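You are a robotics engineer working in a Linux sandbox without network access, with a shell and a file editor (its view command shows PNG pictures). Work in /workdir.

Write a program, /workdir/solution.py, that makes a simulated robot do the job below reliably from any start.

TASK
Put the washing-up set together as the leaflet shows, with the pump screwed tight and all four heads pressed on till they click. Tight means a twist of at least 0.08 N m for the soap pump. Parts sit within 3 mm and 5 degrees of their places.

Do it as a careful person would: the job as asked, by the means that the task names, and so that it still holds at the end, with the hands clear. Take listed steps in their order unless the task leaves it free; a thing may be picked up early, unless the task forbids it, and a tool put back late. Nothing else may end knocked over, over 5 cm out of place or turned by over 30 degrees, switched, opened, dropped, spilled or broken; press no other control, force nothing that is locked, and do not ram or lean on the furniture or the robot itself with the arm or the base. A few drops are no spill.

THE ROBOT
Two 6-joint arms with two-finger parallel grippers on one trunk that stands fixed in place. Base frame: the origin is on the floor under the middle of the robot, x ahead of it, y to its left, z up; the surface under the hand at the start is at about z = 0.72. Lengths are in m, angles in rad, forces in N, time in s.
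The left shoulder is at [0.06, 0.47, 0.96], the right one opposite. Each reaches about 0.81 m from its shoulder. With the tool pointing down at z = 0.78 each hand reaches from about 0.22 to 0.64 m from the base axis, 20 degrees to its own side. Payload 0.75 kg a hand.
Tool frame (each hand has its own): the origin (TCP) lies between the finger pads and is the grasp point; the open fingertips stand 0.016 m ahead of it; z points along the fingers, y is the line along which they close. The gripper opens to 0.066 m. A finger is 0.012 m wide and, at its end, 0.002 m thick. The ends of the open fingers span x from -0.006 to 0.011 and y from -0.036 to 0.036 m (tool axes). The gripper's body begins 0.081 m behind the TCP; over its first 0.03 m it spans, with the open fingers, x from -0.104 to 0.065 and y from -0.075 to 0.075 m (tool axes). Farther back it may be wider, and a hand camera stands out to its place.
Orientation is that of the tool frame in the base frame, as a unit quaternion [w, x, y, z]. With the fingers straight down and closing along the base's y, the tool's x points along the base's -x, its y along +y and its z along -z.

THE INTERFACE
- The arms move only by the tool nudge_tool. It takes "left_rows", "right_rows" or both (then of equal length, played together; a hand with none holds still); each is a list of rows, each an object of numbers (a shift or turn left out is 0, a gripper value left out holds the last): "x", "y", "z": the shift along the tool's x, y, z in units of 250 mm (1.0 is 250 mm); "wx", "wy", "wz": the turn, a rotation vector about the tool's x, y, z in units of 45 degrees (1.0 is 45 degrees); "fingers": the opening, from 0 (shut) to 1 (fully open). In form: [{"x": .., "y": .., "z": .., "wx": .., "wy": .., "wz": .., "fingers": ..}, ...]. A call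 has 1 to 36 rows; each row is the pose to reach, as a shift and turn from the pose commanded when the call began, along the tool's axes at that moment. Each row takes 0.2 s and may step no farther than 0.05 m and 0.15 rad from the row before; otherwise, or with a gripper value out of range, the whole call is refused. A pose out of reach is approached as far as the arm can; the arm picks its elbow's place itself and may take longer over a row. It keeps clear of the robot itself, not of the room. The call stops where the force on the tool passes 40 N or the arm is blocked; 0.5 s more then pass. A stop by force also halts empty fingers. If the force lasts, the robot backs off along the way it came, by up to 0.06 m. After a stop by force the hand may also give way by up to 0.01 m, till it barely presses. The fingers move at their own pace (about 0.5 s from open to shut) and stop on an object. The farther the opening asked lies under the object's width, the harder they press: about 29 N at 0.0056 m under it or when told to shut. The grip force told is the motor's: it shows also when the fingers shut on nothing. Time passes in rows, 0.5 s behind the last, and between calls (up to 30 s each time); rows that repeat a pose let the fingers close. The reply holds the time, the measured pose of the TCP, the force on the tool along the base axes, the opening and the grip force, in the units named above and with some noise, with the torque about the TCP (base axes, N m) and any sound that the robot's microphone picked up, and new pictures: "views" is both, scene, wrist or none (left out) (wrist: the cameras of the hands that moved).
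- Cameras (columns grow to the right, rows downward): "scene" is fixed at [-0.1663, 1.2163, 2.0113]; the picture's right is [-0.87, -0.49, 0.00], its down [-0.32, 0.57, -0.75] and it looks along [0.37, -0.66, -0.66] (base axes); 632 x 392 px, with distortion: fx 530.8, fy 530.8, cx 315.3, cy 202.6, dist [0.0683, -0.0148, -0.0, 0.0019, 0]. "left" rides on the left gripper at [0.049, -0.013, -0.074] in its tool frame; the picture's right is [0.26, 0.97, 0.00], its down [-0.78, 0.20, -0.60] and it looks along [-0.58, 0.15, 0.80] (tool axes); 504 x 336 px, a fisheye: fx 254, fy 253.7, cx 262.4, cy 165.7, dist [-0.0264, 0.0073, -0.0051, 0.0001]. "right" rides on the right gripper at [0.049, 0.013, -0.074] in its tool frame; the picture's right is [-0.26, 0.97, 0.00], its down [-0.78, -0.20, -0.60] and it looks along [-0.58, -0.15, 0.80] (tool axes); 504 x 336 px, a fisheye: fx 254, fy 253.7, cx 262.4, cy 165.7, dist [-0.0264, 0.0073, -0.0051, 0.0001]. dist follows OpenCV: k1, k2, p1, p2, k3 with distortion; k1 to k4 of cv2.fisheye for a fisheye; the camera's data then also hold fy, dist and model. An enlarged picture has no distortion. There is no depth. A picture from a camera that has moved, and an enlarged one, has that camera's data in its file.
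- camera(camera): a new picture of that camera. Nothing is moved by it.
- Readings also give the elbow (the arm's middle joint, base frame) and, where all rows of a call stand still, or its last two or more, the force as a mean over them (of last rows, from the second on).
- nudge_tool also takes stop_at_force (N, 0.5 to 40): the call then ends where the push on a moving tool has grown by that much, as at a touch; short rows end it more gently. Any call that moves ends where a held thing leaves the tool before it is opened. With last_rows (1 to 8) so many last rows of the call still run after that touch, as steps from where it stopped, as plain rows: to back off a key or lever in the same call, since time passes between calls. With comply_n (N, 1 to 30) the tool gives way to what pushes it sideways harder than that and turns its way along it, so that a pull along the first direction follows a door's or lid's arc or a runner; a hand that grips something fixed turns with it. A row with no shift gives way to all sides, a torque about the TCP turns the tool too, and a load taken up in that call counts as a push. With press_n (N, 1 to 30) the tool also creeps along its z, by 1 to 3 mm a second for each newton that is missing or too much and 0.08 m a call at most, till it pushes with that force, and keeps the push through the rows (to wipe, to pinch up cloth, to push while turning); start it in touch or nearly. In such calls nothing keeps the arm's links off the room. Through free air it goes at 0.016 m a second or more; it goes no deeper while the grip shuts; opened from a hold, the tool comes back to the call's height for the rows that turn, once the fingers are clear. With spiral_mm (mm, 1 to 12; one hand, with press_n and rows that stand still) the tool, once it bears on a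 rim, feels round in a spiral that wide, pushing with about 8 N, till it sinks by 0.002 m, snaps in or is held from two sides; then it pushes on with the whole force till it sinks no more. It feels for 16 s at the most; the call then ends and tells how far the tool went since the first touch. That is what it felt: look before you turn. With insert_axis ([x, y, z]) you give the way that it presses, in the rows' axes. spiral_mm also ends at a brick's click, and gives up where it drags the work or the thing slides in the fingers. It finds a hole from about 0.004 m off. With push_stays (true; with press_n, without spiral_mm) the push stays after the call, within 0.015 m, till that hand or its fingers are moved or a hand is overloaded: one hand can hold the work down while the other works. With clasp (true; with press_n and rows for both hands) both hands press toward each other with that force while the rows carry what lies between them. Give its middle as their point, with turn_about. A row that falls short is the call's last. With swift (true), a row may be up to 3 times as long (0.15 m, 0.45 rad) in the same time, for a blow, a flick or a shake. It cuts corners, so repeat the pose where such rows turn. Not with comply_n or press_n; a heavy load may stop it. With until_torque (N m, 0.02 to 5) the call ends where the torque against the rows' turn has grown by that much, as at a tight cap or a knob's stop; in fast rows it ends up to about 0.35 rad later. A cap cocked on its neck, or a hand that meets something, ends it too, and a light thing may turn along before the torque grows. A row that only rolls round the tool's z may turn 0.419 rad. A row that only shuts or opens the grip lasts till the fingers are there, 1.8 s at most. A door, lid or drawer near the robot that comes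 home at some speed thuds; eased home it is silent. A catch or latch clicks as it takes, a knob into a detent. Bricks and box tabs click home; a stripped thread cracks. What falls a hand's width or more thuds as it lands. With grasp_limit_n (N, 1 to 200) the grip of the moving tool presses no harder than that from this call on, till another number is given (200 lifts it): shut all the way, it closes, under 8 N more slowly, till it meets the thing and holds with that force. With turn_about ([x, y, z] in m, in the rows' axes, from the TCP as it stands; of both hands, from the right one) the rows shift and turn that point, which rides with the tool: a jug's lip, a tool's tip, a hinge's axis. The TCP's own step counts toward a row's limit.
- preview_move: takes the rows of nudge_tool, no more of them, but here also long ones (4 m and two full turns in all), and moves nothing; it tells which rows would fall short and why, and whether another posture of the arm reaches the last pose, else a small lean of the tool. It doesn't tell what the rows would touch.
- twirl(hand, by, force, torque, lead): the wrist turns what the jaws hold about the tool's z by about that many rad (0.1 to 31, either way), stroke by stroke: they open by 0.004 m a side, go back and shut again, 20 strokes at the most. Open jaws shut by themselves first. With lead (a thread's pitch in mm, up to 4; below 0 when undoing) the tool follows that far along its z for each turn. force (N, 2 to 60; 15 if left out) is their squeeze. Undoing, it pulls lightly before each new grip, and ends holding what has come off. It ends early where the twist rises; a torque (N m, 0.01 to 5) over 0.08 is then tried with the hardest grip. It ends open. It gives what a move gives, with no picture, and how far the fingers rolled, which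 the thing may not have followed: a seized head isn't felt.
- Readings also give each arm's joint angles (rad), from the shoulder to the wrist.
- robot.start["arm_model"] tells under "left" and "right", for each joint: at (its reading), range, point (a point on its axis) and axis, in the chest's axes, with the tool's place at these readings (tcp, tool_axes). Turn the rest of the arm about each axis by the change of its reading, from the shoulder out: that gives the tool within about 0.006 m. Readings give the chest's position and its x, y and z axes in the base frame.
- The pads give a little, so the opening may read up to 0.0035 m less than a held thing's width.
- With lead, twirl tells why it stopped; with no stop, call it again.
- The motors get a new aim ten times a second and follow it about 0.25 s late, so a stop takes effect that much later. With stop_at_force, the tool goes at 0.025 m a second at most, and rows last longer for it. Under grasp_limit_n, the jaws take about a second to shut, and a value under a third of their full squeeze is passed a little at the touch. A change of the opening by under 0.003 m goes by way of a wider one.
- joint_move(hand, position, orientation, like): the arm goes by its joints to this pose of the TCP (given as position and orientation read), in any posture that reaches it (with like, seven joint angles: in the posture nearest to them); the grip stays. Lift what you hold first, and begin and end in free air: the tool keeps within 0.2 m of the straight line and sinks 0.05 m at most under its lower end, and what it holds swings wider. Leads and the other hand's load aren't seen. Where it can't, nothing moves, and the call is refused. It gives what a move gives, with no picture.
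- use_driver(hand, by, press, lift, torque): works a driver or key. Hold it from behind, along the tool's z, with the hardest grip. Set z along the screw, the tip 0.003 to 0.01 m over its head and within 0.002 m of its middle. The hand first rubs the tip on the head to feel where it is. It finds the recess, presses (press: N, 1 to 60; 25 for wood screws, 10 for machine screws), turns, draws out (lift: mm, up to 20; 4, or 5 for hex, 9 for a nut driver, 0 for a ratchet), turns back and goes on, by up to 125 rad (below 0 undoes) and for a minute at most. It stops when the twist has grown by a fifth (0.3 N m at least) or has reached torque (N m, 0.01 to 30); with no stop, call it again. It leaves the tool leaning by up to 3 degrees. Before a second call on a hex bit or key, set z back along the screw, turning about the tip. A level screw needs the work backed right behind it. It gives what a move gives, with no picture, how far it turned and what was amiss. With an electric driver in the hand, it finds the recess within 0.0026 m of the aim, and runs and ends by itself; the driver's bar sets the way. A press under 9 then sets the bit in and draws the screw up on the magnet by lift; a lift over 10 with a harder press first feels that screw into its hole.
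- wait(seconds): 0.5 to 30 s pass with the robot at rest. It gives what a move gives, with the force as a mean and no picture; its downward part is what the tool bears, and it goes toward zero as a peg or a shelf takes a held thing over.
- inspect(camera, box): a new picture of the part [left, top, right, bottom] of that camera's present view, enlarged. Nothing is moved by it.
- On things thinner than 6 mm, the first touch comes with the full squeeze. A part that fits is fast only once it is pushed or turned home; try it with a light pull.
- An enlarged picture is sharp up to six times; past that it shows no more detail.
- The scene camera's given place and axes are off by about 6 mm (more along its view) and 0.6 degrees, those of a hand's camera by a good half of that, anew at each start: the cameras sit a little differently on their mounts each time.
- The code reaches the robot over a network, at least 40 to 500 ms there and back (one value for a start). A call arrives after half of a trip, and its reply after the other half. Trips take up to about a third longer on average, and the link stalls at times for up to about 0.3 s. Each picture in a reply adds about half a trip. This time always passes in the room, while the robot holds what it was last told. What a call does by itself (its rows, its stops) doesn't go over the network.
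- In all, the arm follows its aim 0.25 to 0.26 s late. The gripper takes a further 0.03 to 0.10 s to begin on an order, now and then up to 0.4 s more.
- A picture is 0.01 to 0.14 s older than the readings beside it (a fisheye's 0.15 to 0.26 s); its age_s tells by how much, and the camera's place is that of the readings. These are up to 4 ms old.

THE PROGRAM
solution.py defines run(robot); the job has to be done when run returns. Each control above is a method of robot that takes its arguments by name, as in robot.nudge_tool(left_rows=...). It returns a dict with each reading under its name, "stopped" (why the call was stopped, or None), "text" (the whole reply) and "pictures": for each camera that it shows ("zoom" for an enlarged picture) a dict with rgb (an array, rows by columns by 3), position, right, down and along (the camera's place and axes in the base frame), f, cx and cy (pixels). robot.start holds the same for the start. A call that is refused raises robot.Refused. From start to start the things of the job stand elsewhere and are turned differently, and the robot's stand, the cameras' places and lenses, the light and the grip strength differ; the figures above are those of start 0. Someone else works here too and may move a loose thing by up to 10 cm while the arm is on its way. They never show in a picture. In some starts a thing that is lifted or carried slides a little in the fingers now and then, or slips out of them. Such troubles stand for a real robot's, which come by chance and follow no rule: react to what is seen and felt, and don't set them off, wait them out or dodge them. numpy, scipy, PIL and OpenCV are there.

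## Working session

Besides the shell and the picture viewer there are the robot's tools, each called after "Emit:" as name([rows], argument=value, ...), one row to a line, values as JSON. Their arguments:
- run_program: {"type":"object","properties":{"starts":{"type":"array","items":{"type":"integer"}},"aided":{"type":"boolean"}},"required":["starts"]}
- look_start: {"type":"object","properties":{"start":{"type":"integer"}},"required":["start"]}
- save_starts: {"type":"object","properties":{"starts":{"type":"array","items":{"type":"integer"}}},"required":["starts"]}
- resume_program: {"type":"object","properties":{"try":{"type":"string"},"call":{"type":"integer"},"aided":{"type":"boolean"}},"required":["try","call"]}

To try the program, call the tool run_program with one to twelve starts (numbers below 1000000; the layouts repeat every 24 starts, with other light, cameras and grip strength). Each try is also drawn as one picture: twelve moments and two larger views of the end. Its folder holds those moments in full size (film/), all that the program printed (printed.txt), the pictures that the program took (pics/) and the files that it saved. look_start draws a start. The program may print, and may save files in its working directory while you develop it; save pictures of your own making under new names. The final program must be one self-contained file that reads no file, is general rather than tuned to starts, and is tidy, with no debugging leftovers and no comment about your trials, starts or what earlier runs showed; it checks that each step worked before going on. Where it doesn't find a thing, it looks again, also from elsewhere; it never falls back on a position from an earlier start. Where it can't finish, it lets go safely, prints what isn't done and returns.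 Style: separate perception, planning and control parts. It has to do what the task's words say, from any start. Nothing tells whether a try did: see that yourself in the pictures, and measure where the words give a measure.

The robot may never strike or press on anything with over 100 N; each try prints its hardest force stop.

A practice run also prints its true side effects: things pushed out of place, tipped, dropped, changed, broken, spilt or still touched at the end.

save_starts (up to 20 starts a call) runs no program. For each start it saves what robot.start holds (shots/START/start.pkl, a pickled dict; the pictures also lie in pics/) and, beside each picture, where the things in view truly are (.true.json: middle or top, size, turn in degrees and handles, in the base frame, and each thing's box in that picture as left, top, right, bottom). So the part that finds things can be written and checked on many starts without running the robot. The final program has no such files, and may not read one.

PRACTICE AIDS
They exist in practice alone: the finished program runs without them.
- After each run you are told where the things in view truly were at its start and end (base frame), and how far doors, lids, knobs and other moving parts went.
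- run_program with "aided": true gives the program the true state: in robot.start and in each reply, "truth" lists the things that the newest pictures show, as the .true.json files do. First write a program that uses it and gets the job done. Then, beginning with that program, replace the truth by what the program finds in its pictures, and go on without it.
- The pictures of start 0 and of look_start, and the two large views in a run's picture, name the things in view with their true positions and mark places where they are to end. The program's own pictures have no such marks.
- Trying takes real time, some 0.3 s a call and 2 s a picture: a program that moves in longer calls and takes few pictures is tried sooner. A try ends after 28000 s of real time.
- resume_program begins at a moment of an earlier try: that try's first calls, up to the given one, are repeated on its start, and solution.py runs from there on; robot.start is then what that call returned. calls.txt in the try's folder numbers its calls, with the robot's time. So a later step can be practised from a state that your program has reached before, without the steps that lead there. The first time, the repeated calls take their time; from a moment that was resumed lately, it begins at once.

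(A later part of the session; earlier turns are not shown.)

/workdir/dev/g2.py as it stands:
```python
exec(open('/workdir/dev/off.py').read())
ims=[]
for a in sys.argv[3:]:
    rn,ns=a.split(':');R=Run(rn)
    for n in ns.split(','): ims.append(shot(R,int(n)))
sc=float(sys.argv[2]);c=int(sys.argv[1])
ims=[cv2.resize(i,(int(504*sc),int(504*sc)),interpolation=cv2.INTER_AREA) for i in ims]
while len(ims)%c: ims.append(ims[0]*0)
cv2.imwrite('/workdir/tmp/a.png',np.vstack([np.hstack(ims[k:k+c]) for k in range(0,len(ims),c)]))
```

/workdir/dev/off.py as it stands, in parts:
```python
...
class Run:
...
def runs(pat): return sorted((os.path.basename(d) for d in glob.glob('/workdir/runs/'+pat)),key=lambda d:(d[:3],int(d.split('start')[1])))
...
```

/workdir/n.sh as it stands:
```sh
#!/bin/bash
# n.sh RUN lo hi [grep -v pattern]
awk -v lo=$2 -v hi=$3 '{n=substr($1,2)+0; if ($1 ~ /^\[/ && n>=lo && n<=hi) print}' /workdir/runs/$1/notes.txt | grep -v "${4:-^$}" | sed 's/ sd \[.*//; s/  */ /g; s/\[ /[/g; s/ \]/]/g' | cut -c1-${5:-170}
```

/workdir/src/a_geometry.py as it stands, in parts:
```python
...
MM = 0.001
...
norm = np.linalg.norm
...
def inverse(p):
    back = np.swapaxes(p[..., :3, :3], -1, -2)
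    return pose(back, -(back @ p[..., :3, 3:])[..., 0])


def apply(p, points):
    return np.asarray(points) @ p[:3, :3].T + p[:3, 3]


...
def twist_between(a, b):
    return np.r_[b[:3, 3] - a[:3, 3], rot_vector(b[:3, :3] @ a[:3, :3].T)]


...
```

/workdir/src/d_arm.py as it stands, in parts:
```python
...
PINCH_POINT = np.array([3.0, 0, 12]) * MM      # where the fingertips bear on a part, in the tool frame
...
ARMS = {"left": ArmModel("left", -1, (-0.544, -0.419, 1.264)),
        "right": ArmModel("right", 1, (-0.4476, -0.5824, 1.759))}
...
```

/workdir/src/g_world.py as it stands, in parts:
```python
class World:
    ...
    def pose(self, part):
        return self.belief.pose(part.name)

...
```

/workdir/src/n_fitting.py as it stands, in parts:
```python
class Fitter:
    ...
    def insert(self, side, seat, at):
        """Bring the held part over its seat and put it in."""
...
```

Emit:
run_program(starts=[67,49,55,24,26,28,29,33,38,42], aided=true)

```text
start 67: the program ran to its end; ended at 1541 s after 1081 calls; force stops 0; side effects: none; picture: runs/035_start67/film.png
truly, at the start (base frame, m): stone sink stand middle [0.432, -0.04, 0.748], turned 24.0 degrees; white sponge holder middle [0.655, 0.4, 0.76], turned 106.0 degrees; green divider middle [0.443, 0.225, 0.768], turned -90.0 degrees; green divider middle [0.502, 0.225, 0.768], turned -90.0 degrees; green soap dispenser middle [0.554, 0.086, 0.744], turned -86.0 degrees; pink sponge block middle [0.296, 0.161, 0.762], turned 171.0 degrees; blue scouring block middle [0.36, 0.312, 0.762], turned -36.0 degrees; teal tipped brush handle middle [0.645, -0.385, 0.784], turned -90.0 degrees; orange tipped brush handle middle [0.645, -0.225, 0.784], turned -90.0 degrees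; purple tipped brush handle middle [0.645, -0.305, 0.784], turned -90.0 degrees; soap pump middle [0.653, -0.095, 0.735], turned -10.0 degrees; pump head middle [0.495, 0.288, 0.739], turned 10.0 degrees; teal bottle brush head middle [0.45, -0.185, 0.764], turned 90.0 degrees; orange pot brush head middle [0.587, -0.342, 0.754], turned -104.0 degrees; purple sponge head middle [0.595, -0.422, 0.762], turned -26.0 degrees; walnut drying board middle [0.55, -0.305, 0.737], turned -90.0 degrees
truly, at the end (base frame, m): stone sink stand middle [0.352, -0.01, 0.748], turned 30.0 degrees; white sponge holder middle [0.365, -0.033, 0.763], turned 29.0 degrees; green divider middle [0.355, -0.039, 0.775], turned -61.0 degrees; green divider middle [0.389, -0.02, 0.775], turned -61.0 degrees; green soap dispenser middle [0.33, -0.053, 0.786], turned -61.0 degrees; pink sponge block middle [0.372, -0.029, 0.778], turned 29.0 degrees; blue scouring block middle [0.406, -0.01, 0.778], turned 29.0 degrees; teal tipped brush handle middle [0.273, -0.003, 0.795], turned -42.0 degrees; orange tipped brush handle middle [0.329, 0.03, 0.795], turned -30.0 degrees; purple tipped brush handle middle [0.386, 0.062, 0.795], turned -41.0 degrees; soap pump middle [0.33, -0.053, 0.807], turned -152.0 degrees; pump head middle [0.336, -0.061, 0.864], turned 33.0 degrees; teal bottle brush head middle [0.273, -0.003, 0.875], turned 120.0 degrees; orange pot brush head middle [0.329, 0.03, 0.866], turned -122.0 degrees; purple sponge head middle [0.386, 0.062, 0.873], turned 52.0 degrees; walnut drying board middle [0.55, -0.305, 0.737], turned -90.0 degrees
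The washing-up set is put together.
calls 1081 real 1631 in calls 1360 cpu 160 MB 258

start 49: the program ran to its end; ended at 1409 s after 1002 calls; force stops 0; side effects: none; picture: runs/035_start49/film.png
truly, at the start (base frame, m): stone sink stand middle [0.36, -0.04, 0.748], turned -4.0 degrees; white sponge holder middle [0.699, 0.277, 0.759], turned 176.0 degrees; green divider middle [0.443, 0.125, 0.768], turned -90.0 degrees; green divider middle [0.502, 0.125, 0.768], turned -90.0 degrees; green soap dispenser middle [0.545, 0.24, 0.779], turned -23.0 degrees; pink sponge block middle [0.529, -0.007, 0.762], turned -120.0 degrees; blue scouring block middle [0.559, 0.382, 0.734], turned -103.0 degrees; teal tipped brush handle middle [0.645, -0.485, 0.784], turned -90.0 degrees; orange tipped brush handle middle [0.645, -0.325, 0.784], turned -90.0 degrees; purple tipped brush handle middle [0.645, -0.405, 0.784], turned -90.0 degrees; soap pump middle [0.665, 0.136, 0.743], turned -176.0 degrees; pump head middle [0.576, 0.154, 0.739], turned -113.0 degrees; teal bottle brush head middle [0.743, -0.418, 0.755], turned -105.0 degrees; orange pot brush head middle [0.491, -0.17, 0.745], turned -38.0 degrees; purple sponge head middle [0.639, -0.095, 0.753], turned 39.0 degrees; walnut drying board middle [0.55, -0.405, 0.737], turned -90.0 degrees
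truly, at the end (base frame, m): stone sink stand middle [0.325, -0.01, 0.748], turned -2.0 degrees; white sponge holder middle [0.324, -0.037, 0.763], turned -3.0 degrees; green divider middle [0.351, -0.038, 0.775], turned -93.0 degrees; green divider middle [0.313, -0.036, 0.775], turned -93.0 degrees; green soap dispenser middle [0.286, -0.034, 0.786], turned -3.0 degrees; pink sponge block middle [0.332, -0.037, 0.778], turned -3.0 degrees; blue scouring block middle [0.371, -0.039, 0.778], turned -2.0 degrees; teal tipped brush handle middle [0.263, 0.038, 0.795], turned -19.0 degrees; orange tipped brush handle middle [0.327, 0.036, 0.795], turned -62.0 degrees; purple tipped brush handle middle [0.392, 0.033, 0.795], turned -25.0 degrees; soap pump middle [0.286, -0.034, 0.807], turned -87.0 degrees; pump head middle [0.285, -0.045, 0.864], turned -3.0 degrees; teal bottle brush head middle [0.263, 0.038, 0.875], turned -14.0 degrees; orange pot brush head middle [0.327, 0.036, 0.865], turned -50.0 degrees; purple sponge head middle [0.392, 0.033, 0.873], turned 22.0 degrees; walnut drying board middle [0.55, -0.405, 0.737], turned -90.0 degrees
The washing-up set is put together.
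calls 1002 real 1573 in calls 1272 cpu 167 MB 261

start 55: the program ran to its end; ended at 1554 s after 1041 calls; force stops 0; side effects: none; picture: runs/035_start55/film.png
truly, at the start (base frame, m): stone sink stand middle [0.419, -0.053, 0.748], turned -25.0 degrees; white sponge holder middle [0.666, 0.346, 0.76], turned -179.0 degrees; green divider middle [0.443, 0.175, 0.768], turned -90.0 degrees; green divider middle [0.502, 0.175, 0.768], turned -90.0 degrees; green soap dispenser middle [0.328, 0.106, 0.77], turned 160.0 degrees; pink sponge block middle [0.354, 0.27, 0.762], turned 71.0 degrees; blue scouring block middle [0.551, 0.176, 0.771], turned -94.0 degrees; teal tipped brush handle middle [0.645, -0.435, 0.784], turned -90.0 degrees; orange tipped brush handle middle [0.645, -0.275, 0.784], turned -90.0 degrees; purple tipped brush handle middle [0.645, -0.355, 0.784], turned -90.0 degrees; soap pump middle [0.736, 0.28, 0.735], turned 135.0 degrees; pump head middle [0.431, 0.398, 0.729], turned 159.0 degrees; teal bottle brush head middle [0.73, -0.325, 0.755], turned -102.0 degrees; orange pot brush head middle [0.528, -0.338, 0.754], turned -73.0 degrees; purple sponge head middle [0.656, -0.588, 0.753], turned -81.0 degrees; walnut drying board middle [0.55, -0.355, 0.737], turned -90.0 degrees
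truly, at the end (base frame, m): stone sink stand middle [0.338, 0.017, 0.748], turned 8.0 degrees; white sponge holder middle [0.341, -0.01, 0.763], turned 7.0 degrees; green divider middle [0.33, -0.012, 0.775], turned -83.0 degrees; green divider middle [0.368, -0.007, 0.775], turned -83.0 degrees; green soap dispenser middle [0.303, -0.014, 0.786], turned -173.0 degrees; pink sponge block middle [0.35, -0.008, 0.778], turned -173.0 degrees; blue scouring block middle [0.388, -0.004, 0.778], turned 7.0 degrees; teal tipped brush handle middle [0.267, 0.053, 0.795], turned -4.0 degrees; orange tipped brush handle middle [0.332, 0.063, 0.795], turned -63.0 degrees; purple tipped brush handle middle [0.396, 0.07, 0.795], turned -36.0 degrees; soap pump middle [0.303, -0.014, 0.807], turned 100.0 degrees; pump head middle [0.304, -0.025, 0.864], turned 6.0 degrees; teal bottle brush head middle [0.267, 0.053, 0.875], turned -93.0 degrees; orange pot brush head middle [0.332, 0.063, 0.866], turned -38.0 degrees; purple sponge head middle [0.396, 0.07, 0.873], turned 74.0 degrees; walnut drying board middle [0.55, -0.355, 0.737], turned -90.0 degrees
The washing-up set is put together.
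calls 1041 real 1703 in calls 1391 cpu 165 MB 257

start 24: the program ran to its end; ended at 1117 s after 655 calls; force stops 0; side effects: none; picture: runs/035_start24/film.png
truly, at the start (base frame, m): stone sink stand middle [0.373, 0.003, 0.748], turned 129.0 degrees; white sponge holder middle [0.66, 0.41, 0.76], turned 174.0 degrees; green divider middle [0.493, 0.225, 0.768], turned -90.0 degrees; green divider middle [0.552, 0.225, 0.768], turned -90.0 degrees; green soap dispenser middle [0.376, 0.419, 0.744], turned 6.0 degrees; pink sponge block middle [0.37, 0.311, 0.762], turned 104.0 degrees; blue scouring block middle [0.621, 0.326, 0.771], turned 25.0 degrees; teal tipped brush handle middle [0.695, -0.385, 0.784], turned -90.0 degrees; orange tipped brush handle middle [0.695, -0.225, 0.784], turned -90.0 degrees; purple tipped brush handle middle [0.695, -0.305, 0.784], turned -90.0 degrees; soap pump middle [0.562, 0.457, 0.736], turned 17.0 degrees; pump head middle [0.595, 0.152, 0.73], turned -121.0 degrees; teal bottle brush head middle [0.538, -0.256, 0.764], turned 35.0 degrees; orange pot brush head middle [0.556, -0.471, 0.745], turned 179.0 degrees; purple sponge head middle [0.395, -0.287, 0.739], turned 77.0 degrees; beech drying board middle [0.6, 0.295, 0.749], turned -90.0 degrees
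truly, at the end (base frame, m): stone sink stand middle [0.345, 0.044, 0.748], turned 118.0 degrees; white sponge holder middle [0.37, 0.057, 0.763], turned 118.0 degrees; green divider middle [0.357, 0.081, 0.775], turned 28.0 degrees; green divider middle [0.376, 0.046, 0.775], turned 28.0 degrees; green soap dispenser middle [0.389, 0.022, 0.786], turned -62.0 degrees; pink sponge block middle [0.37, 0.311, 0.762], turned 104.0 degrees; blue scouring block middle [0.621, 0.326, 0.771], turned 25.0 degrees; teal tipped brush handle middle [0.695, -0.385, 0.784], turned -90.0 degrees; orange tipped brush handle middle [0.695, -0.225, 0.784], turned -90.0 degrees; purple tipped brush handle middle [0.695, -0.305, 0.784], turned -90.0 degrees; soap pump middle [0.698, 0.591, 0.736], turned 47.0 degrees; pump head middle [0.595, 0.152, 0.73], turned -121.0 degrees; teal bottle brush head middle [0.538, -0.256, 0.764], turned 35.0 degrees; orange pot brush head middle [0.556, -0.471, 0.745], turned 179.0 degrees; purple sponge head middle [0.395, -0.287, 0.739], turned 77.0 degrees; beech drying board middle [0.6, 0.295, 0.749], turned -90.0 degrees
Trouble: the pump was not found.
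Trouble: the pump was not found.
Trouble: the pump was not found.
Trouble: the pump was not found.
Trouble: the pump was not found.
Trouble: the pump was not found.
Trouble: the pump was not found.
Giving up: the pump was not found.
Not done: pump on dispenser, pump head on pump, blue block on holder, pink block on holder, teal handle on stand, orange handle on stand, purple handle on stand, teal head on teal handle, orange head on orange handle, purple head on purple handle.
calls 655 real 1156 in calls 888 cpu 149 MB 270

start 26: the program ran to its end; ended at 1500 s after 949 calls; force stops 0; side effects: none; picture: runs/035_start26/film.png
truly, at the start (base frame, m): stone sink stand middle [0.539, -0.121, 0.748], turned 70.0 degrees; white sponge holder middle [0.565, 0.104, 0.76], turned 102.0 degrees; green divider middle [0.443, 0.125, 0.768], turned -90.0 degrees; green divider middle [0.502, 0.125, 0.768], turned -90.0 degrees; green soap dispenser middle [0.377, 0.22, 0.775], turned -141.0 degrees; pink sponge block middle [0.481, 0.25, 0.771], turned -147.0 degrees; blue scouring block middle [0.386, 0.357, 0.762], turned 125.0 degrees; teal tipped brush handle middle [0.645, -0.485, 0.784], turned -90.0 degrees; orange tipped brush handle middle [0.645, -0.325, 0.784], turned -90.0 degrees; purple tipped brush handle middle [0.645, -0.405, 0.784], turned -90.0 degrees; soap pump middle [0.701, 0.306, 0.735], turned 162.0 degrees; pump head middle [0.549, 0.346, 0.729], turned -162.0 degrees; teal bottle brush head middle [0.451, -0.326, 0.764], turned -17.0 degrees; orange pot brush head middle [0.639, -0.635, 0.745], turned -109.0 degrees; purple sponge head middle [0.421, -0.438, 0.762], turned -180.0 degrees; walnut drying board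 middle [0.55, -0.405, 0.737], turned -90.0 degrees
truly, at the end (base frame, m): stone sink stand middle [0.334, -0.031, 0.748], turned 75.0 degrees; white sponge holder middle [0.36, -0.039, 0.763], turned 75.0 degrees; green divider middle [0.367, -0.013, 0.775], turned -15.0 degrees; green divider middle [0.356, -0.049, 0.775], turned -15.0 degrees; green soap dispenser middle [0.349, -0.077, 0.786], turned -15.0 degrees; pink sponge block middle [0.363, -0.029, 0.778], turned 75.0 degrees; blue scouring block middle [0.371, 0.006, 0.778], turned 74.0 degrees; teal tipped brush handle middle [0.273, -0.083, 0.795], turned -29.0 degrees; orange tipped brush handle middle [0.29, -0.02, 0.795], turned -46.0 degrees; purple tipped brush handle middle [0.306, 0.043, 0.795], turned -34.0 degrees; soap pump middle [0.349, -0.077, 0.807], turned -16.0 degrees; pump head middle [0.359, -0.08, 0.864], turned 76.0 degrees; teal bottle brush head middle [0.273, -0.082, 0.875], turned 29.0 degrees; orange pot brush head middle [0.29, -0.02, 0.865], turned 38.0 degrees; purple sponge head middle [0.306, 0.043, 0.873], turned -166.0 degrees; walnut drying board middle [0.55, -0.405, 0.737], turned -90.0 degrees
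The washing-up set is put together.
calls 949 real 1582 in calls 1318 cpu 149 MB 253

start 28: the program ran to its end; ended at 933 s after 654 calls; force stops 0; side effects: none; picture: runs/035_start28/film.png
truly, at the start (base frame, m): stone sink stand middle [0.548, -0.111, 0.748], turned 90.0 degrees; white sponge holder middle [0.684, 0.244, 0.76], turned -113.0 degrees; green divider middle [0.442, 0.125, 0.768], turned -90.0 degrees; green divider middle [0.502, 0.125, 0.768], turned -90.0 degrees; green soap dispenser middle [0.585, 0.085, 0.779], turned 68.0 degrees; pink sponge block middle [0.426, -0.067, 0.762], turned 79.0 degrees; blue scouring block middle [0.312, 0.294, 0.762], turned -41.0 degrees; teal tipped brush handle middle [0.645, -0.485, 0.784], turned -90.0 degrees; orange tipped brush handle middle [0.645, -0.325, 0.784], turned -90.0 degrees; purple tipped brush handle middle [0.645, -0.405, 0.784], turned -90.0 degrees; soap pump middle [0.482, 0.209, 0.744], turned -57.0 degrees; pump head middle [0.653, -0.095, 0.73], turned -168.0 degrees; teal bottle brush head middle [0.772, -0.344, 0.738], turned 102.0 degrees; orange pot brush head middle [0.497, -0.344, 0.754], turned 139.0 degrees; purple sponge head middle [0.347, -0.056, 0.753], turned -20.0 degrees; walnut drying board middle [0.55, -0.405, 0.737], turned -90.0 degrees
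truly, at the end (base frame, m): stone sink stand middle [0.298, 0.02, 0.748], turned 66.0 degrees; white sponge holder middle [0.323, 0.009, 0.763], turned 66.0 degrees; green divider middle [0.319, -0.002, 0.775], turned -24.0 degrees; green divider middle [0.335, 0.034, 0.775], turned -24.0 degrees; green soap dispenser middle [0.253, 0.009, 0.808], turned 58.0 degrees; pink sponge block middle [0.392, -0.274, 0.762], turned 0.0 degrees; blue scouring block middle [0.312, 0.294, 0.762], turned -41.0 degrees; teal tipped brush handle middle [0.645, -0.485, 0.784], turned -90.0 degrees; orange tipped brush handle middle [0.645, -0.325, 0.784], turned -90.0 degrees; purple tipped brush handle middle [0.645, -0.405, 0.784], turned -90.0 degrees; soap pump middle [0.471, 0.226, 0.745], turned -57.0 degrees; pump head middle [0.653, -0.095, 0.73], turned -168.0 degrees; teal bottle brush head middle [0.772, -0.344, 0.738], turned 102.0 degrees; orange pot brush head middle [0.497, -0.344, 0.754], turned 139.0 degrees; purple sponge head middle [0.492, -0.449, 0.762], turned -66.0 degrees; walnut drying board middle [0.55, -0.405, 0.737], turned -90.0 degrees
Trouble: the stand is not where it was.
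Trouble: a move ended early: stopped in row 15 (left hand): the held thing left the tool; the commanded pose is now the measured one.
Trouble: the dispenser was not found.
Trouble: the dispenser was not found.
Trouble: the dispenser was not found.
Trouble: the dispenser was not found.
Trouble: the dispenser was not found.
Trouble: the dispenser was not found.
Giving up: the dispenser was not found.
Not done: dispenser on holder, pump on dispenser, pump head on pump, blue block on holder, pink block on holder, teal handle on stand, orange handle on stand, purple handle on stand, teal head on teal handle, orange head on orange handle, purple head on purple handle.
calls 654 real 1110 in calls 785 cpu 184 MB 274

start 29: the program ran to its end; ended at 1734 s after 1024 calls; force stops 0; side effects: none; picture: runs/035_start29/film.png
truly, at the start (base frame, m): stone sink stand middle [0.562, -0.031, 0.748], turned -66.0 degrees; white sponge holder middle [0.623, 0.421, 0.76], turned 97.0 degrees; green divider middle [0.443, 0.225, 0.768], turned -90.0 degrees; green divider middle [0.502, 0.225, 0.768], turned -90.0 degrees; green soap dispenser middle [0.358, 0.101, 0.77], turned -80.0 degrees; pink sponge block middle [0.364, 0.181, 0.762], turned -80.0 degrees; blue scouring block middle [0.364, 0.376, 0.734], turned -66.0 degrees; teal tipped brush handle middle [0.645, -0.385, 0.784], turned -90.0 degrees; orange tipped brush handle middle [0.645, -0.225, 0.784], turned -90.0 degrees; purple tipped brush handle middle [0.645, -0.305, 0.784], turned -90.0 degrees; soap pump middle [0.37, 0.03, 0.735], turned -32.0 degrees; pump head middle [0.544, 0.134, 0.73], turned 1.0 degrees; teal bottle brush head middle [0.348, -0.076, 0.755], turned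 -43.0 degrees; orange pot brush head middle [0.457, -0.252, 0.754], turned -153.0 degrees; purple sponge head middle [0.586, -0.362, 0.762], turned -4.0 degrees; beech drying board middle [0.55, 0.295, 0.749], turned -90.0 degrees
truly, at the end (base frame, m): stone sink stand middle [0.336, -0.005, 0.748], turned -45.0 degrees; white sponge holder middle [0.316, -0.025, 0.763], turned -45.0 degrees; green divider middle [0.336, -0.045, 0.775], turned 45.0 degrees; green divider middle [0.308, -0.018, 0.775], turned -135.0 degrees; green soap dispenser middle [0.289, 0.001, 0.786], turned -45.0 degrees; pink sponge block middle [0.322, -0.032, 0.778], turned -45.0 degrees; blue scouring block middle [0.35, -0.058, 0.778], turned -45.0 degrees; teal tipped brush handle middle [0.321, 0.072, 0.795], turned -59.0 degrees; orange tipped brush handle middle [0.368, 0.026, 0.795], turned -15.0 degrees; purple tipped brush handle middle [0.414, -0.019, 0.795], turned -43.0 degrees; soap pump middle [0.289, 0.001, 0.807], turned -52.0 degrees; pump head middle [0.281, -0.006, 0.864], turned -45.0 degrees; teal bottle brush head middle [0.322, 0.073, 0.875], turned 16.0 degrees; orange pot brush head middle [0.368, 0.027, 0.866], turned -143.0 degrees; purple sponge head middle [0.414, -0.019, 0.873], turned 73.0 degrees; walnut drying board middle [0.55, -0.305, 0.737], turned -90.0 degrees
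The washing-up set is put together.
calls 1024 real 1722 in calls 1462 cpu 149 MB 237

start 33: the program ran to its end; ended at 1599 s after 1055 calls; force stops 0; side effects: none; picture: runs/035_start33/film.png
truly, at the start (base frame, m): stone sink stand middle [0.474, -0.072, 0.748], turned 6.0 degrees; white sponge holder middle [0.757, 0.248, 0.758], turned -18.0 degrees; green divider middle [0.493, 0.175, 0.768], turned -90.0 degrees; green divider middle [0.552, 0.175, 0.768], turned -90.0 degrees; green soap dispenser middle [0.354, 0.128, 0.77], turned -145.0 degrees; pink sponge block middle [0.587, 0.306, 0.771], turned 28.0 degrees; blue scouring block middle [0.4, 0.299, 0.734], turned -52.0 degrees; teal tipped brush handle middle [0.695, -0.435, 0.784], turned -90.0 degrees; orange tipped brush handle middle [0.695, -0.275, 0.784], turned -90.0 degrees; purple tipped brush handle middle [0.695, -0.355, 0.784], turned -90.0 degrees; soap pump middle [0.672, 0.364, 0.744], turned -32.0 degrees; pump head middle [0.429, 0.06, 0.73], turned 91.0 degrees; teal bottle brush head middle [0.602, -0.341, 0.764], turned 30.0 degrees; orange pot brush head middle [0.44, -0.275, 0.745], turned 8.0 degrees; purple sponge head middle [0.654, -0.522, 0.753], turned -144.0 degrees; beech drying board middle [0.6, 0.245, 0.749], turned -90.0 degrees
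truly, at the end (base frame, m): stone sink stand middle [0.328, 0.01, 0.748], turned 27.0 degrees; white sponge holder middle [0.341, -0.014, 0.763], turned 27.0 degrees; green divider middle [0.366, -0.002, 0.775], turned -63.0 degrees; green divider middle [0.331, -0.019, 0.775], turned -63.0 degrees; green soap dispenser middle [0.306, -0.032, 0.786], turned 118.0 degrees; pink sponge block middle [0.348, -0.01, 0.778], turned -153.0 degrees; blue scouring block middle [0.384, 0.007, 0.778], turned -153.0 degrees; teal tipped brush handle middle [0.25, 0.02, 0.795], turned -38.0 degrees; orange tipped brush handle middle [0.307, 0.05, 0.795], turned -99.0 degrees; purple tipped brush handle middle [0.365, 0.08, 0.795], turned -57.0 degrees; soap pump middle [0.306, -0.032, 0.807], turned 49.0 degrees; pump head middle [0.311, -0.041, 0.864], turned 28.0 degrees; teal bottle brush head middle [0.25, 0.021, 0.875], turned 88.0 degrees; orange pot brush head middle [0.307, 0.05, 0.865], turned 56.0 degrees; purple sponge head middle [0.366, 0.081, 0.873], turned -77.0 degrees; walnut drying board middle [0.6, -0.355, 0.737], turned -90.0 degrees
The washing-up set is put together.
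calls 1055 real 1659 in calls 1392 cpu 149 MB 253

start 38: the program ran to its end; ended at 1560 s after 1139 calls; force stops 0; side effects: none; picture: runs/035_start38/film.png
truly, at the start (base frame, m): stone sink stand middle [0.41, -0.148, 0.748], turned -12.0 degrees; white sponge holder middle [0.605, 0.14, 0.76], turned 53.0 degrees; green divider middle [0.443, 0.125, 0.768], turned -90.0 degrees; green divider middle [0.502, 0.125, 0.768], turned -90.0 degrees; green soap dispenser middle [0.562, 0.317, 0.779], turned 138.0 degrees; pink sponge block middle [0.715, 0.189, 0.762], turned -79.0 degrees; blue scouring block middle [0.351, 0.141, 0.734], turned 10.0 degrees; teal tipped brush handle middle [0.645, -0.485, 0.784], turned -90.0 degrees; orange tipped brush handle middle [0.645, -0.325, 0.784], turned -90.0 degrees; purple tipped brush handle middle [0.645, -0.405, 0.784], turned -90.0 degrees; soap pump middle [0.48, 0.047, 0.739], turned 52.0 degrees; pump head middle [0.374, 0.312, 0.73], turned 36.0 degrees; teal bottle brush head middle [0.57, -0.216, 0.755], turned 113.0 degrees; orange pot brush head middle [0.624, -0.568, 0.745], turned -105.0 degrees; purple sponge head middle [0.456, -0.3, 0.762], turned 11.0 degrees; walnut drying board middle [0.55, -0.405, 0.737], turned -90.0 degrees
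truly, at the end (base frame, m): stone sink stand middle [0.338, -0.009, 0.748], turned -7.0 degrees; white sponge holder middle [0.334, -0.037, 0.763], turned -7.0 degrees; green divider middle [0.323, -0.035, 0.775], turned -97.0 degrees; green divider middle [0.361, -0.04, 0.775], turned -97.0 degrees; green soap dispenser middle [0.296, -0.031, 0.786], turned 173.0 degrees; pink sponge block middle [0.342, -0.038, 0.778], turned 173.0 degrees; blue scouring block middle [0.381, -0.043, 0.778], turned -8.0 degrees; teal tipped brush handle middle [0.279, 0.043, 0.795], turned -19.0 degrees; orange tipped brush handle middle [0.343, 0.035, 0.795], turned -62.0 degrees; purple tipped brush handle middle [0.408, 0.027, 0.795], turned -26.0 degrees; soap pump middle [0.296, -0.031, 0.807], turned -36.0 degrees; pump head middle [0.295, -0.042, 0.864], turned -7.0 degrees; teal bottle brush head middle [0.279, 0.043, 0.875], turned 143.0 degrees; orange pot brush head middle [0.344, 0.036, 0.866], turned -79.0 degrees; purple sponge head middle [0.408, 0.028, 0.873], turned -41.0 degrees; walnut drying board middle [0.55, -0.405, 0.737], turned -90.0 degrees
Trouble: the pink block is not seen in the hand.
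Trouble: the pink block is not seen in the hand.
The washing-up set is put together.
calls 1139 real 1713 in calls 1406 cpu 169 MB 258

start 42: the program ran to its end; ended at 1332 s after 962 calls; force stops 0; side effects: none; picture: runs/035_start42/film.png
truly, at the start (base frame, m): stone sink stand middle [0.45, 0.012, 0.748], turned -89.0 degrees; white sponge holder middle [0.653, 0.397, 0.76], turned -73.0 degrees; green divider middle [0.442, 0.225, 0.768], turned -90.0 degrees; green divider middle [0.502, 0.225, 0.768], turned -90.0 degrees; green soap dispenser middle [0.542, 0.498, 0.77], turned -60.0 degrees; pink sponge block middle [0.759, 0.313, 0.762], turned -135.0 degrees; blue scouring block middle [0.519, 0.289, 0.771], turned 59.0 degrees; teal tipped brush handle middle [0.645, -0.385, 0.784], turned -90.0 degrees; orange tipped brush handle middle [0.645, -0.225, 0.784], turned -90.0 degrees; purple tipped brush handle middle [0.645, -0.305, 0.784], turned -90.0 degrees; soap pump middle [0.502, 0.345, 0.743], turned -73.0 degrees; pump head middle [0.372, 0.411, 0.73], turned -104.0 degrees; teal bottle brush head middle [0.504, -0.124, 0.737], turned -1.0 degrees; orange pot brush head middle [0.388, -0.158, 0.745], turned -172.0 degrees; purple sponge head middle [0.63, -0.497, 0.739], turned -175.0 degrees; beech drying board middle [0.55, 0.295, 0.749], turned -90.0 degrees
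truly, at the end (base frame, m): stone sink stand middle [0.304, -0.001, 0.748], turned -85.0 degrees; white sponge holder middle [0.278, -0.003, 0.763], turned -85.0 degrees; green divider middle [0.277, 0.008, 0.775], turned 5.0 degrees; green divider middle [0.28, -0.03, 0.775], turned 4.0 degrees; green soap dispenser middle [0.274, 0.036, 0.786], turned -176.0 degrees; pink sponge block middle [0.279, -0.011, 0.778], turned -86.0 degrees; blue scouring block middle [0.281, -0.05, 0.778], turned -85.0 degrees; teal tipped brush handle middle [0.343, 0.068, 0.795], turned -7.0 degrees; orange tipped brush handle middle [0.349, 0.003, 0.795], turned -50.0 degrees; purple tipped brush handle middle [0.355, -0.062, 0.795], turned -62.0 degrees; soap pump middle [0.274, 0.036, 0.807], turned -76.0 degrees; pump head middle [0.264, 0.035, 0.864], turned -86.0 degrees; teal bottle brush head middle [0.344, 0.068, 0.875], turned -69.0 degrees; orange pot brush head middle [0.349, 0.003, 0.866], turned -168.0 degrees; purple sponge head middle [0.355, -0.062, 0.873], turned -57.0 degrees; walnut drying board middle [0.55, -0.305, 0.737], turned -90.0 degrees
The washing-up set is put together.
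calls 962 real 1502 in calls 1246 cpu 139 MB 261
```

```bash
cd /workdir && python dev/sc.py '035_*' | cut -c1-130; ./n.sh 035_start24 0 420 "see\|line\|view\|grip\|lower\|swing" 130 | grep -i "pump \|pump$\|STATE" | grep -v "pump head" | head -24; cat > dev/h6.py <<'E'
import sys; sys.path.insert(0,'/workdir/dev')
from off import *
R=Run(sys.argv[1]); last=None
for n,c in R.calls.items():
    for t in c[2].get('truth') or []:
        if sys.argv[2] in t['name']:
            p=np.array(t['centre'])
            if last is None or norm(p-last)>float(sys.argv[3])*MM: print(n,(p/MM).round().astype(int),t.get('yaw'),t.get('tilt'),end=' | '); last=p
E
python dev/h6.py 035_start24 'soap pump' 4
```

```text
035_start24 soap pump 652.0 | purple tipped brush handle 570.2 | orange pot brush head 566.8 | angle 121 ['purple sponge head FLIP
035_start26 blue scouring block 2.3 | green divider 2.1 | pump head 1.9 | angle 1 []
035_start28 teal bottle brush head 645.2 | teal tipped brush handle 622.2 | purple tipped brush handle 619.4 | angle 126 ['green s
035_start29 soap pump 2.5 | green soap dispenser 2.5 | pump head 2.3 | angle 1 ['blue scouring block FLIP']
035_start33 blue scouring block FLIP 1.5 | purple sponge head 1.5 | green divider 1.0 | angle 1 ['blue scouring block FLIP']
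035_start38 green divider 1.7 | blue scouring block FLIP 1.7 | pink sponge block 1.6 | angle 1 ['blue scouring block FLIP']
035_start42 pink sponge block 1.4 | green divider 1.3 | white sponge holder 1.0 | angle 1 []
035_start49 green soap dispenser 1.9 | soap pump 1.9 | teal tipped brush handle 1.6 | angle 1 ['blue scouring block FLIP']
035_start55 green divider 1.9 | orange pot brush head 1.5 | orange tipped brush handle 1.5 | angle 2 []
035_start67 green soap dispenser 1.7 | soap pump 1.7 | pump head 1.3 | angle 3 []
[65] FIND pump 22 0.6 [540 503 724] tilt 79 yaw 29 true-err [6. -3. 2.] tilt 76 yaw 17.0
[65] STATE stand cpu 30 real 204
[91] STATE holder cpu 34 real 260
[133] STATE divider 1 cpu 44 real 339
[181] STATE divider 2 cpu 49 real 407
[236] STATE dispenser cpu 54 real 478
[306] STATE pump cpu 60 real 586
[311] FIND pump 2 0.03 [537 508 723] tilt 79 yaw 29 true-err [-133. -132. 2.] tilt 90 yaw 47.0
[319] FIND pump 4 0.42 [785 514 736] tilt 91 yaw -132 true-err [45. -38. -0.] tilt 90 yaw 47.0
[323] FIND pump 2 0.27 [785 512 738] tilt 91 yaw -134 true-err [45. -39. 0.] tilt 90 yaw 47.0
[357] FIND pump 22 0.41 [675 615 734] tilt 90 yaw 49 true-err [21. -13. -1.] tilt 90 yaw 47.0
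[362] FIND pump 2 0.28 [675 616 737] tilt 90 yaw 47 true-err [19. -15. 1.] tilt 90 yaw 47.0
[362] TROUBLE the pump was not found
[363] STATE stand cpu 78 real 687
[375] FIND pump 4 0.0 None 
[409] FIND pump 22 0.2 [718 85 744] tilt 90 yaw 170 true-err [34. -450. 8.] tilt 90 yaw 47.0
[409] TROUBLE the pump was not found
[411] STATE stand cpu 89 real 761
0 [562 457 736] 17.0 76 | 195 [577 466 736] -146.0 92 | 196 [678 569 736] 47.0 90 | 197 [698 591 736] 47.0 90 | 
```

```bash
cd /workdir && ./n.sh 035_start24 181 204 "view" 130 | head -40; python dev/g2.py 3 0.7 035_start24:316,321,323,360,362,189
```

```text
[181] see r holder q 0.72 sur 0.66 d [0.16 0.15 -0.17 -0.04 -0.03 -0.05]
[181] see r divider 1 q 0.84 sur 0.4 d [-0.07 -0. -0.15 -0.04 0.02 0.1]
[181] FITTED divider 1 [-0.7 0. -0.1] [-0. 0. 0.1]
[181] STATE divider 2 cpu 49 real 407
[186] FIND divider 2 2 0.54 [498 224 729] tilt 3 yaw 90 true-err [4. -1. -0.] tilt 4 yaw -90.0
[186] see l divider 2 q 0.8 sur 0.04 d [-0.01 0.25 0.13 -0.17 -0.01 0.04]
[186] PLAN divider 2 exact 0.2 l p[0 0 67] a0 t3
[188] see l divider 2 q 0.79 sur 1.72 d [-0.17 -0.75 -1.24 0.52 0.03 -0.04]
[189] line l miss [0.6 0.68 -1.38] [0.2 0.2 -0.2] z 831.28 F [-4.4, 3.0, 2.5]
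[190] line l miss [1.16 0.14 0.87] [0. -0.1 0.3] z 828.44 F [-10.2, 5.5, 1.2]
[190] lower to 23.0 h 21.61 lat [1.21 0.15 0.07]
[191] line l miss [0.73 0.48 1.24] [-0.2 -0.5 0.3] z 814.29 F [-5.5, 2.9, 3.1]
[192] line l miss [0.32 0.47 -1.09] [-0. -0.2 -0.6] z 808.03 F [0.3, -0.3, 3.9]
[193] line l miss [0.34 0.53 0.38] [0.1 0.2 0.5] z 805.67 F [2.5, -2.3, 2.9]
[193] lower to 0.0 h -1.24 lat [0.37 0.53 0.02]
[194] see l divider 2 q 0.81 sur 0.66 d [0.28 -0.44 -0.57 0.04 -0.17 -0.17]
[195] grip left 0.0 -> 1.8 32.0
[196] line l miss [0.25 0.35 0.75] [-0.3 0.3 -0.2] z 805.47 F [-11.8, 5.0, 1.6]
[197] line l miss [0.07 -1.27 0.54] [0. -0.5 0.] z 810.69 F [1.0, -0.4, -7.3]
[198] line l miss [-1.35 -0.29 -0.85] [0.2 0.3 -0.1] z 819.09 F [12.6, -7.1, -5.3]
[199] line l miss [0.09 -1.34 0.67] [0. 0.1 -0.1] z 826.56 F [1.3, -0.2, -6.1]
[200] see l beech board q 0.86 sur 0.79 d [-0.22 0.3 0.36 0.02 -0.01 0.12]
[201] line l miss [0.59 -0.07 0.54] [-0. -0.1 -0.] z 846.36 F [0.9, -0.6, -6.7]
[202] line l miss [-0.55 0.54 1.94] [-0. -0.1 0.1] z 864.97 F [1.5, 0.3, -7.0]
[203] see l divider 2 q 0.78 sur 1.6 d [-0.48 0.85 -0.09 0.92 0.75 0.1]
[204] see l divider 2 q 0.75 sur 1.0 d [-0.13 0.33 -0.23 0.36 0.13 0.08]Traceback (most recent call last):
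  File "/workdir/dev/g2.py", line 5, in <module>
    for n in ns.split(','): ims.append(shot(R,int(n)))
                                       ~~~~^^^^^^^^^^
  File "<string>", line 41, in shot
  File "<string>", line 15, in pic
KeyError: 'zoom'
```

View /workdir/tmp/a.png

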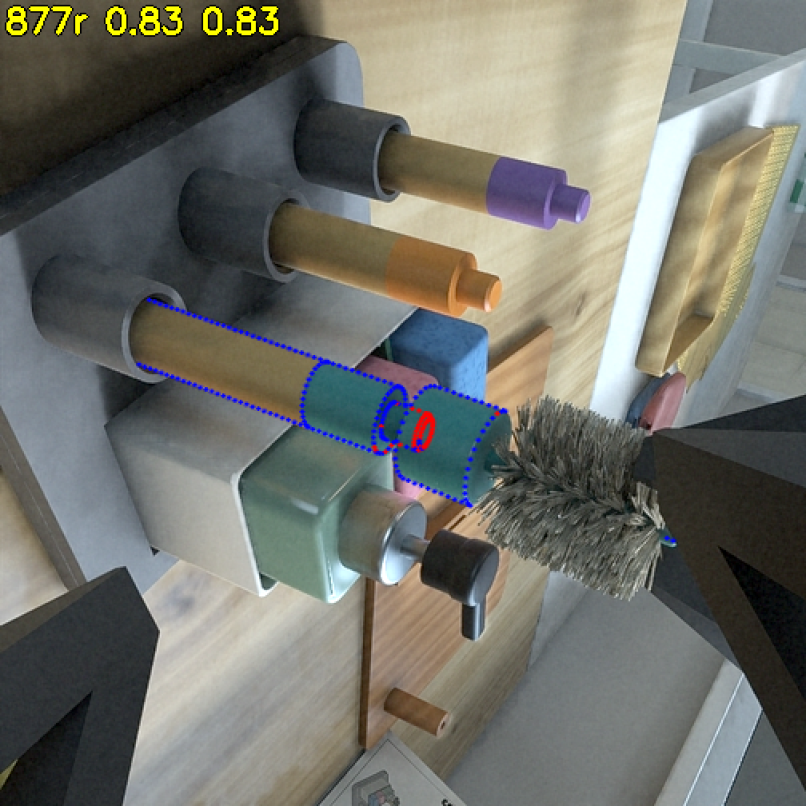

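```bash
cd /workdir && python dev/g2.py 2 0.9 035_start24:321,323,360,362
```

```text
(no output)
```

View /workdir/tmp/a.png

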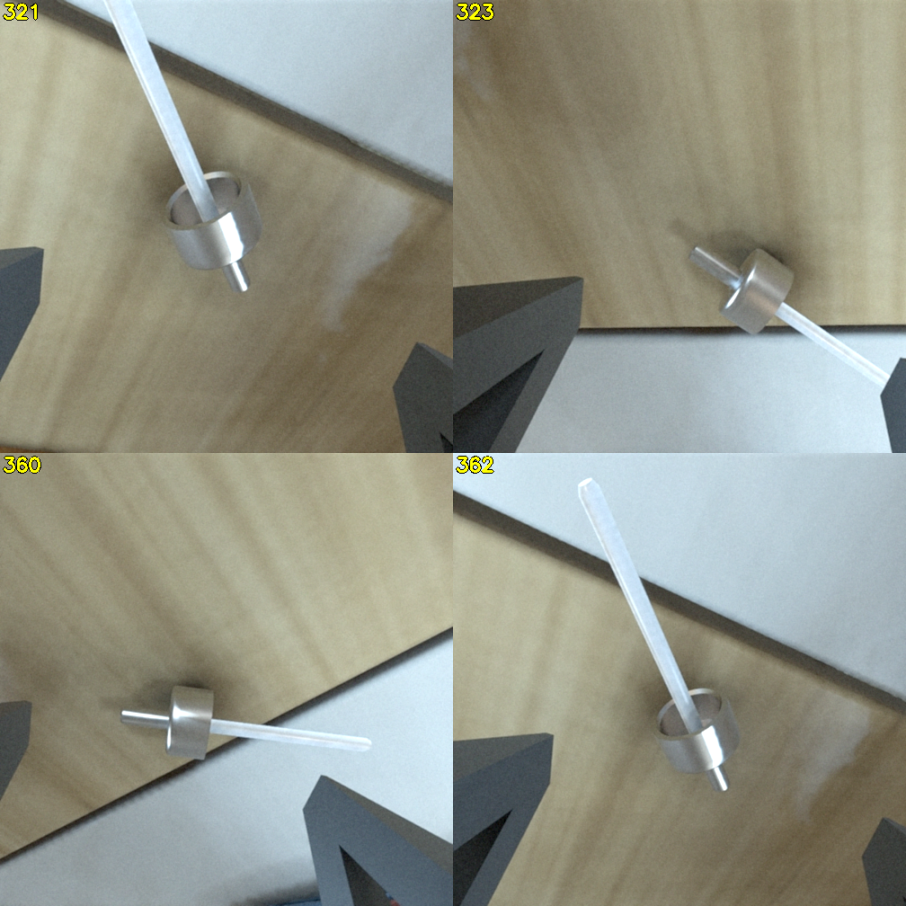

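```bash
cd /workdir && ./n.sh 035_start28 60 420 "see\|line\|view\|lower\|swing" 150 | awk '/STATE disp/{p=1} p||/TROUBLE/' | head -24; python dev/h6.py 035_start28 'dispenser' 4; echo; grep -h "left the tool" runs/0[23]*/notes.txt | grep TEXT | cut -c1-70; grep -l "left the tool" runs/0[23]*/notes.txt
```

```text
[130] TROUBLE the stand is not where it was
[333] STATE dispenser cpu 91 real 632
[338] FIND dispenser 2 0.6 [588 86 729] tilt 0 yaw 68 true-err [3. 1. 0.] tilt 0 yaw 68.0
[338] PLAN dispenser exact 0.8 l p[0 0 73] a30 t30
[347] grip left 0.0 -> 47.5 20.0
[352] TEXT nudge_tool stopped in row 15 (left hand): the held thing left the tool; the commanded pose is now the measured one ['stopped in row 15 (lef
[352] TROUBLE a move ended early: stopped in row 15 (left hand): the held thing left the tool; the commanded pose is now the measured one
[353] grip left 56.0 -> 55.6 0.1
[355] STATE stand cpu 94 real 666
[359] FIND stand 2 0.46 [301 21 720] tilt 0 yaw 66 true-err [3. 1. 1.] tilt 0 yaw 66.0
[368] FIND dispenser 4 0.25 [282 57 764] tilt 90 yaw -38 true-err [2. 12. -44.] tilt 155 yaw 58.0
[402] FIND dispenser 22 0.22 [229 -34 764] tilt 90 yaw 166 true-err [-13. 5. -44.] tilt 155 yaw 58.0
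[402] TROUBLE the dispenser was not found
[404] STATE stand cpu 109 real 742
[408] FIND stand 2 0.48 [301 21 720] tilt 0 yaw 66 true-err [3. 1. 1.] tilt 0 yaw 66.0
[417] FIND dispenser 4 0.39 [332 148 746] tilt 90 yaw -157 true-err [62. 183. -62.] tilt 155 yaw 58.0
0 [585  85 779] 68.0 0 | 348 [582  88 789] 68.0 1 | 352 [253   9 809] 58.0 155 | 
[388] TEXT nudge_tool stopped in row 3 (left hand): the held thing lef
[325] TEXT nudge_tool stopped in row 2 (left hand): the held thing lef
[195] TEXT nudge_tool stopped in row 1 (left hand): the held thing lef
[137] TEXT nudge_tool stopped in row 8 (left hand): the held thing lef
[194] TEXT nudge_tool stopped in row 21 (left hand): the held thing le
[201] TEXT nudge_tool stopped in row 15 (left hand): the held thing le
[352] TEXT nudge_tool stopped in row 15 (left hand): the held thing le
runs/025_start0/notes.txt
runs/028_start17/notes.txt
runs/032_start13/notes.txt
runs/032_start8/notes.txt
runs/033_start10/notes.txt
runs/033_start11/notes.txt
runs/035_start28/notes.txt
```

```bash
cd /workdir && ./n.sh 035_start28 345 352 "view" 130; python dev/g2.py 3 0.7 035_start28:351,357,359,362,364,366; grep -h "grip .* 0.0 ->" runs/035_*/notes.txt | awk '{print int($NF/4)*4}' | sort -n | uniq -c | tr '\n' ';'; for r in 032_start13 032_start8 033_start10 033_start11 035_start28 033_start12 033_start15; do echo $r $(grep -h "grip .* 0.0 ->" runs/$r/notes.txt | head -4 | awk '{print $NF}'); done
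```

```text
[345] line l miss [-0.42 0.53 -0.57] [0.3 0.1 0.] z 814.0 F [1.4, -1.0, 3.8]
[345] lower to 0.0 h 0.21 lat [-0.51 0.57 -0.4]
[346] see l dispenser q 0.81 sur 0.35 d [0.09 -0.28 0.31 -0.06 0.09 0.07]
[347] grip left 0.0 -> 47.5 20.0
[348] line l miss [2.25 -2.54 10.35] [-0.7 -0.7 -0.] z 823.48 F [3.2, -1.9, -9.3]
[349] line l miss [0.47 -0.37 0.67] [-0.2 -0.1 0.2] z 853.1 F [2.0, -2.7, -8.5]
[350] see l dispenser q 0.6 sur 14.05 d [-3.5 2.21 -28.13 0.62 0.62 -0.02]
[351] see l dispenser q 0.78 sur 0.38 d [1.07 -0.08 -1. -0.24 -1.14 0.4]
[352] TEXT nudge_tool stopped in row 15 (left hand): the held thing left the tool; the commanded pose is now the measured one ['st
[352] TROUBLE a move ended early: stopped in row 15 (left hand): the held thing left the tool; the commanded pose is now the measu
     33 16;      9 20;     21 24;     85 28;     64 32;032_start13 27.4 27.1 27.3 27.1
032_start8 33.2 32.9 33.0 32.9
033_start10 33.2 33.2 32.8 33.1
033_start11 33.0 33.0 32.9 32.8
035_start28 20.1 20.0 20.1 20.5
033_start12 33.0 33.2 33.1 32.9
033_start15 25.5 25.5 26.1 25.4
```

View /workdir/tmp/a.png

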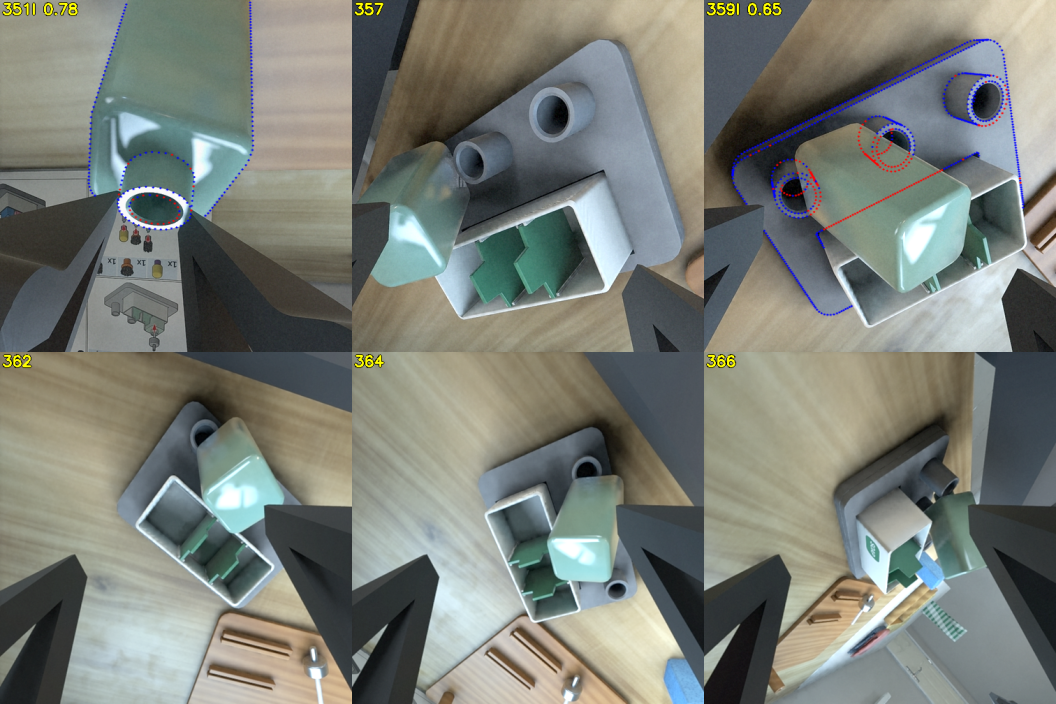

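```bash
cd /workdir && cat > dev/h7.py <<'E'
import sys; sys.path.insert(0,'/workdir/dev')
from off import *
for r in runs(sys.argv[1]):
    R=Run(r); out=[]; ref={}
    for n,c in R.calls.items():
        rep=c[2]
        if 'left_position' not in rep: continue
        for s in ARMS:
            if rep[s+'_grasp_force']<8: ref.pop(s,None); continue
            w,x,y,z=rep[s+'_orientation']; T=pose(Rotation.from_quat([x,y,z,w]).as_matrix(),rep[s+'_position'])
            tr=[t for t in rep.get('truth') or [] if 'board' not in t['name']]
            if not tr: continue
            if s not in ref:
                t=min(tr,key=lambda t:norm(apply(T,PINCH_POINT)-t['centre']))
                if norm(apply(T,PINCH_POINT)-t['centre'])<0.07 and 'stand' not in t['name']: ref[s]=[t['name'],apply(inverse(T),t['centre']),rep[s+'_gripper_width'],n,T]
                continue
            c2=[t for t in tr if t['name']==ref[s][0]]
            if not c2: continue
            p=min((apply(inverse(T),t['centre']) for t in c2),key=lambda p:norm(p-ref[s][1])); d=norm(p-ref[s][1]); way=norm(twist_between(T,ref[s][4])*[1,1,1,.1,.1,.1])
            if d>0.003+0.04*way or abs(rep[s+'_gripper_width']-ref[s][2])>0.003: out.append(f"{n}(+{n-ref[s][3]}) {ref[s][0][-9:]} {d/MM:.0f}mm w{ref[s][2]/MM:.0f}>{rep[s+'_gripper_width']/MM:.0f}")
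            ref[s][1]=p; ref[s][2]=rep[s+'_gripper_width']; ref[s][4]=T
    if out: print(r,' | '.join(out[:8]))
E
python dev/h7.py '03[2345]*' | cut -c1-250
```

```text
032_start0 324(+5) soap pump 10mm w30>30
032_start2 155(+10) n divider 15mm w2>2 | 301(+12) soap pump 3mm w7>7
032_start5 404(+5) soap pump 25mm w30>30
032_start6 280(+19) n divider 4mm w2>2
032_start8 137(+5) ge holder 193mm w59>0 | 400(+5) soap pump 22mm w30>30 | 448(+4) soap pump 4mm w30>30 | 451(+7) soap pump 5mm w30>30 | 454(+10) soap pump 5mm w30>30 | 480(+6) soap pump 4mm w30>30 | 483(+9) soap pump 5mm w30>30 | 486(+12) soap pump 
032_start9 665(+5) ing block 15mm w45>45
032_start13 193(+5) ge holder 33mm w2>0 | 257(+5) ge holder 9mm w59>59
033_start10 190(+1) ge holder 17mm w59>59 | 194(+5) ge holder 57mm w59>0
033_start11 197(+1) ge holder 16mm w59>59 | 201(+5) ge holder 171mm w59>0 | 402(+5) dispenser 17mm w47>47
033_start12 157(+1) pump head 6mm w2>2 | 335(+5) dispenser 25mm w47>47 | 424(+5) soap pump 14mm w30>30 | 480(+9) soap pump 4mm w30>30 | 958(+5) rush head 22mm w34>34
033_start13 366(+5) soap pump 29mm w30>30 | 863(+5) rush head 16mm w35>35 | 891(+33) rush head 3mm w35>35
033_start14 160(+2) ge holder 7mm w59>59
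033_start15 639(+1) ing block 4mm w45>45
033_start16 314(+5) soap pump 14mm w30>30
033_start18 460(+20) soap pump 5mm w29>27 | 628(+5) nge block 14mm w45>45
034_start25 323(+13) soap pump 3mm w7>7 | 324(+14) soap pump 7mm w7>7 | 325(+15) soap pump 5mm w7>7 | 831(+5) ing block 16mm w45>45
034_start30 355(+5) soap pump 26mm w29>29
034_start32 322(+5) soap pump 21mm w30>30
034_start37 383(+5) soap pump 29mm w30>30 | 389(+11) soap pump 5mm w30>30 | 922(+5) rush head 16mm w34>34
034_start41 939(+5) onge head 11mm w36>36
034_start43 262(+5) dispenser 15mm w47>47 | 386(+5) soap pump 4mm w30>30 | 393(+12) soap pump 4mm w30>30 | 395(+14) soap pump 4mm w30>30 | 418(+8) soap pump 4mm w30>30 | 450(+8) soap pump 4mm w30>30 | 454(+12) soap pump 4mm w30>30 | 460(+18) soap pum
035_start26 293(+12) soap pump 3mm w7>7
035_start28 349(+2) dispenser 29mm w48>23 | 352(+5) dispenser 107mm w23>0
035_start29 417(+5) soap pump 23mm w30>30 | 673(+5) ing block 12mm w45>45
035_start33 558(+14) soap pump 4mm w30>30 | 687(+5) ing block 16mm w45>45
035_start49 325(+13) soap pump 6mm w7>7 | 326(+14) soap pump 7mm w7>7 | 327(+15) soap pump 6mm w7>7 | 647(+5) ing block 15mm w45>45 | 699(+5) nge block 16mm w45>45
035_start67 256(+5) dispenser 14mm w48>48 | 390(+5) soap pump 4mm w30>30 | 393(+8) soap pump 4mm w30>30 | 394(+9) soap pump 5mm w30>30 | 401(+16) soap pump 5mm w30>30 | 403(+18) soap pump 4mm w30>30 | 419(+5) soap pump 4mm w30>30 | 420(+6) soap pump 
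```

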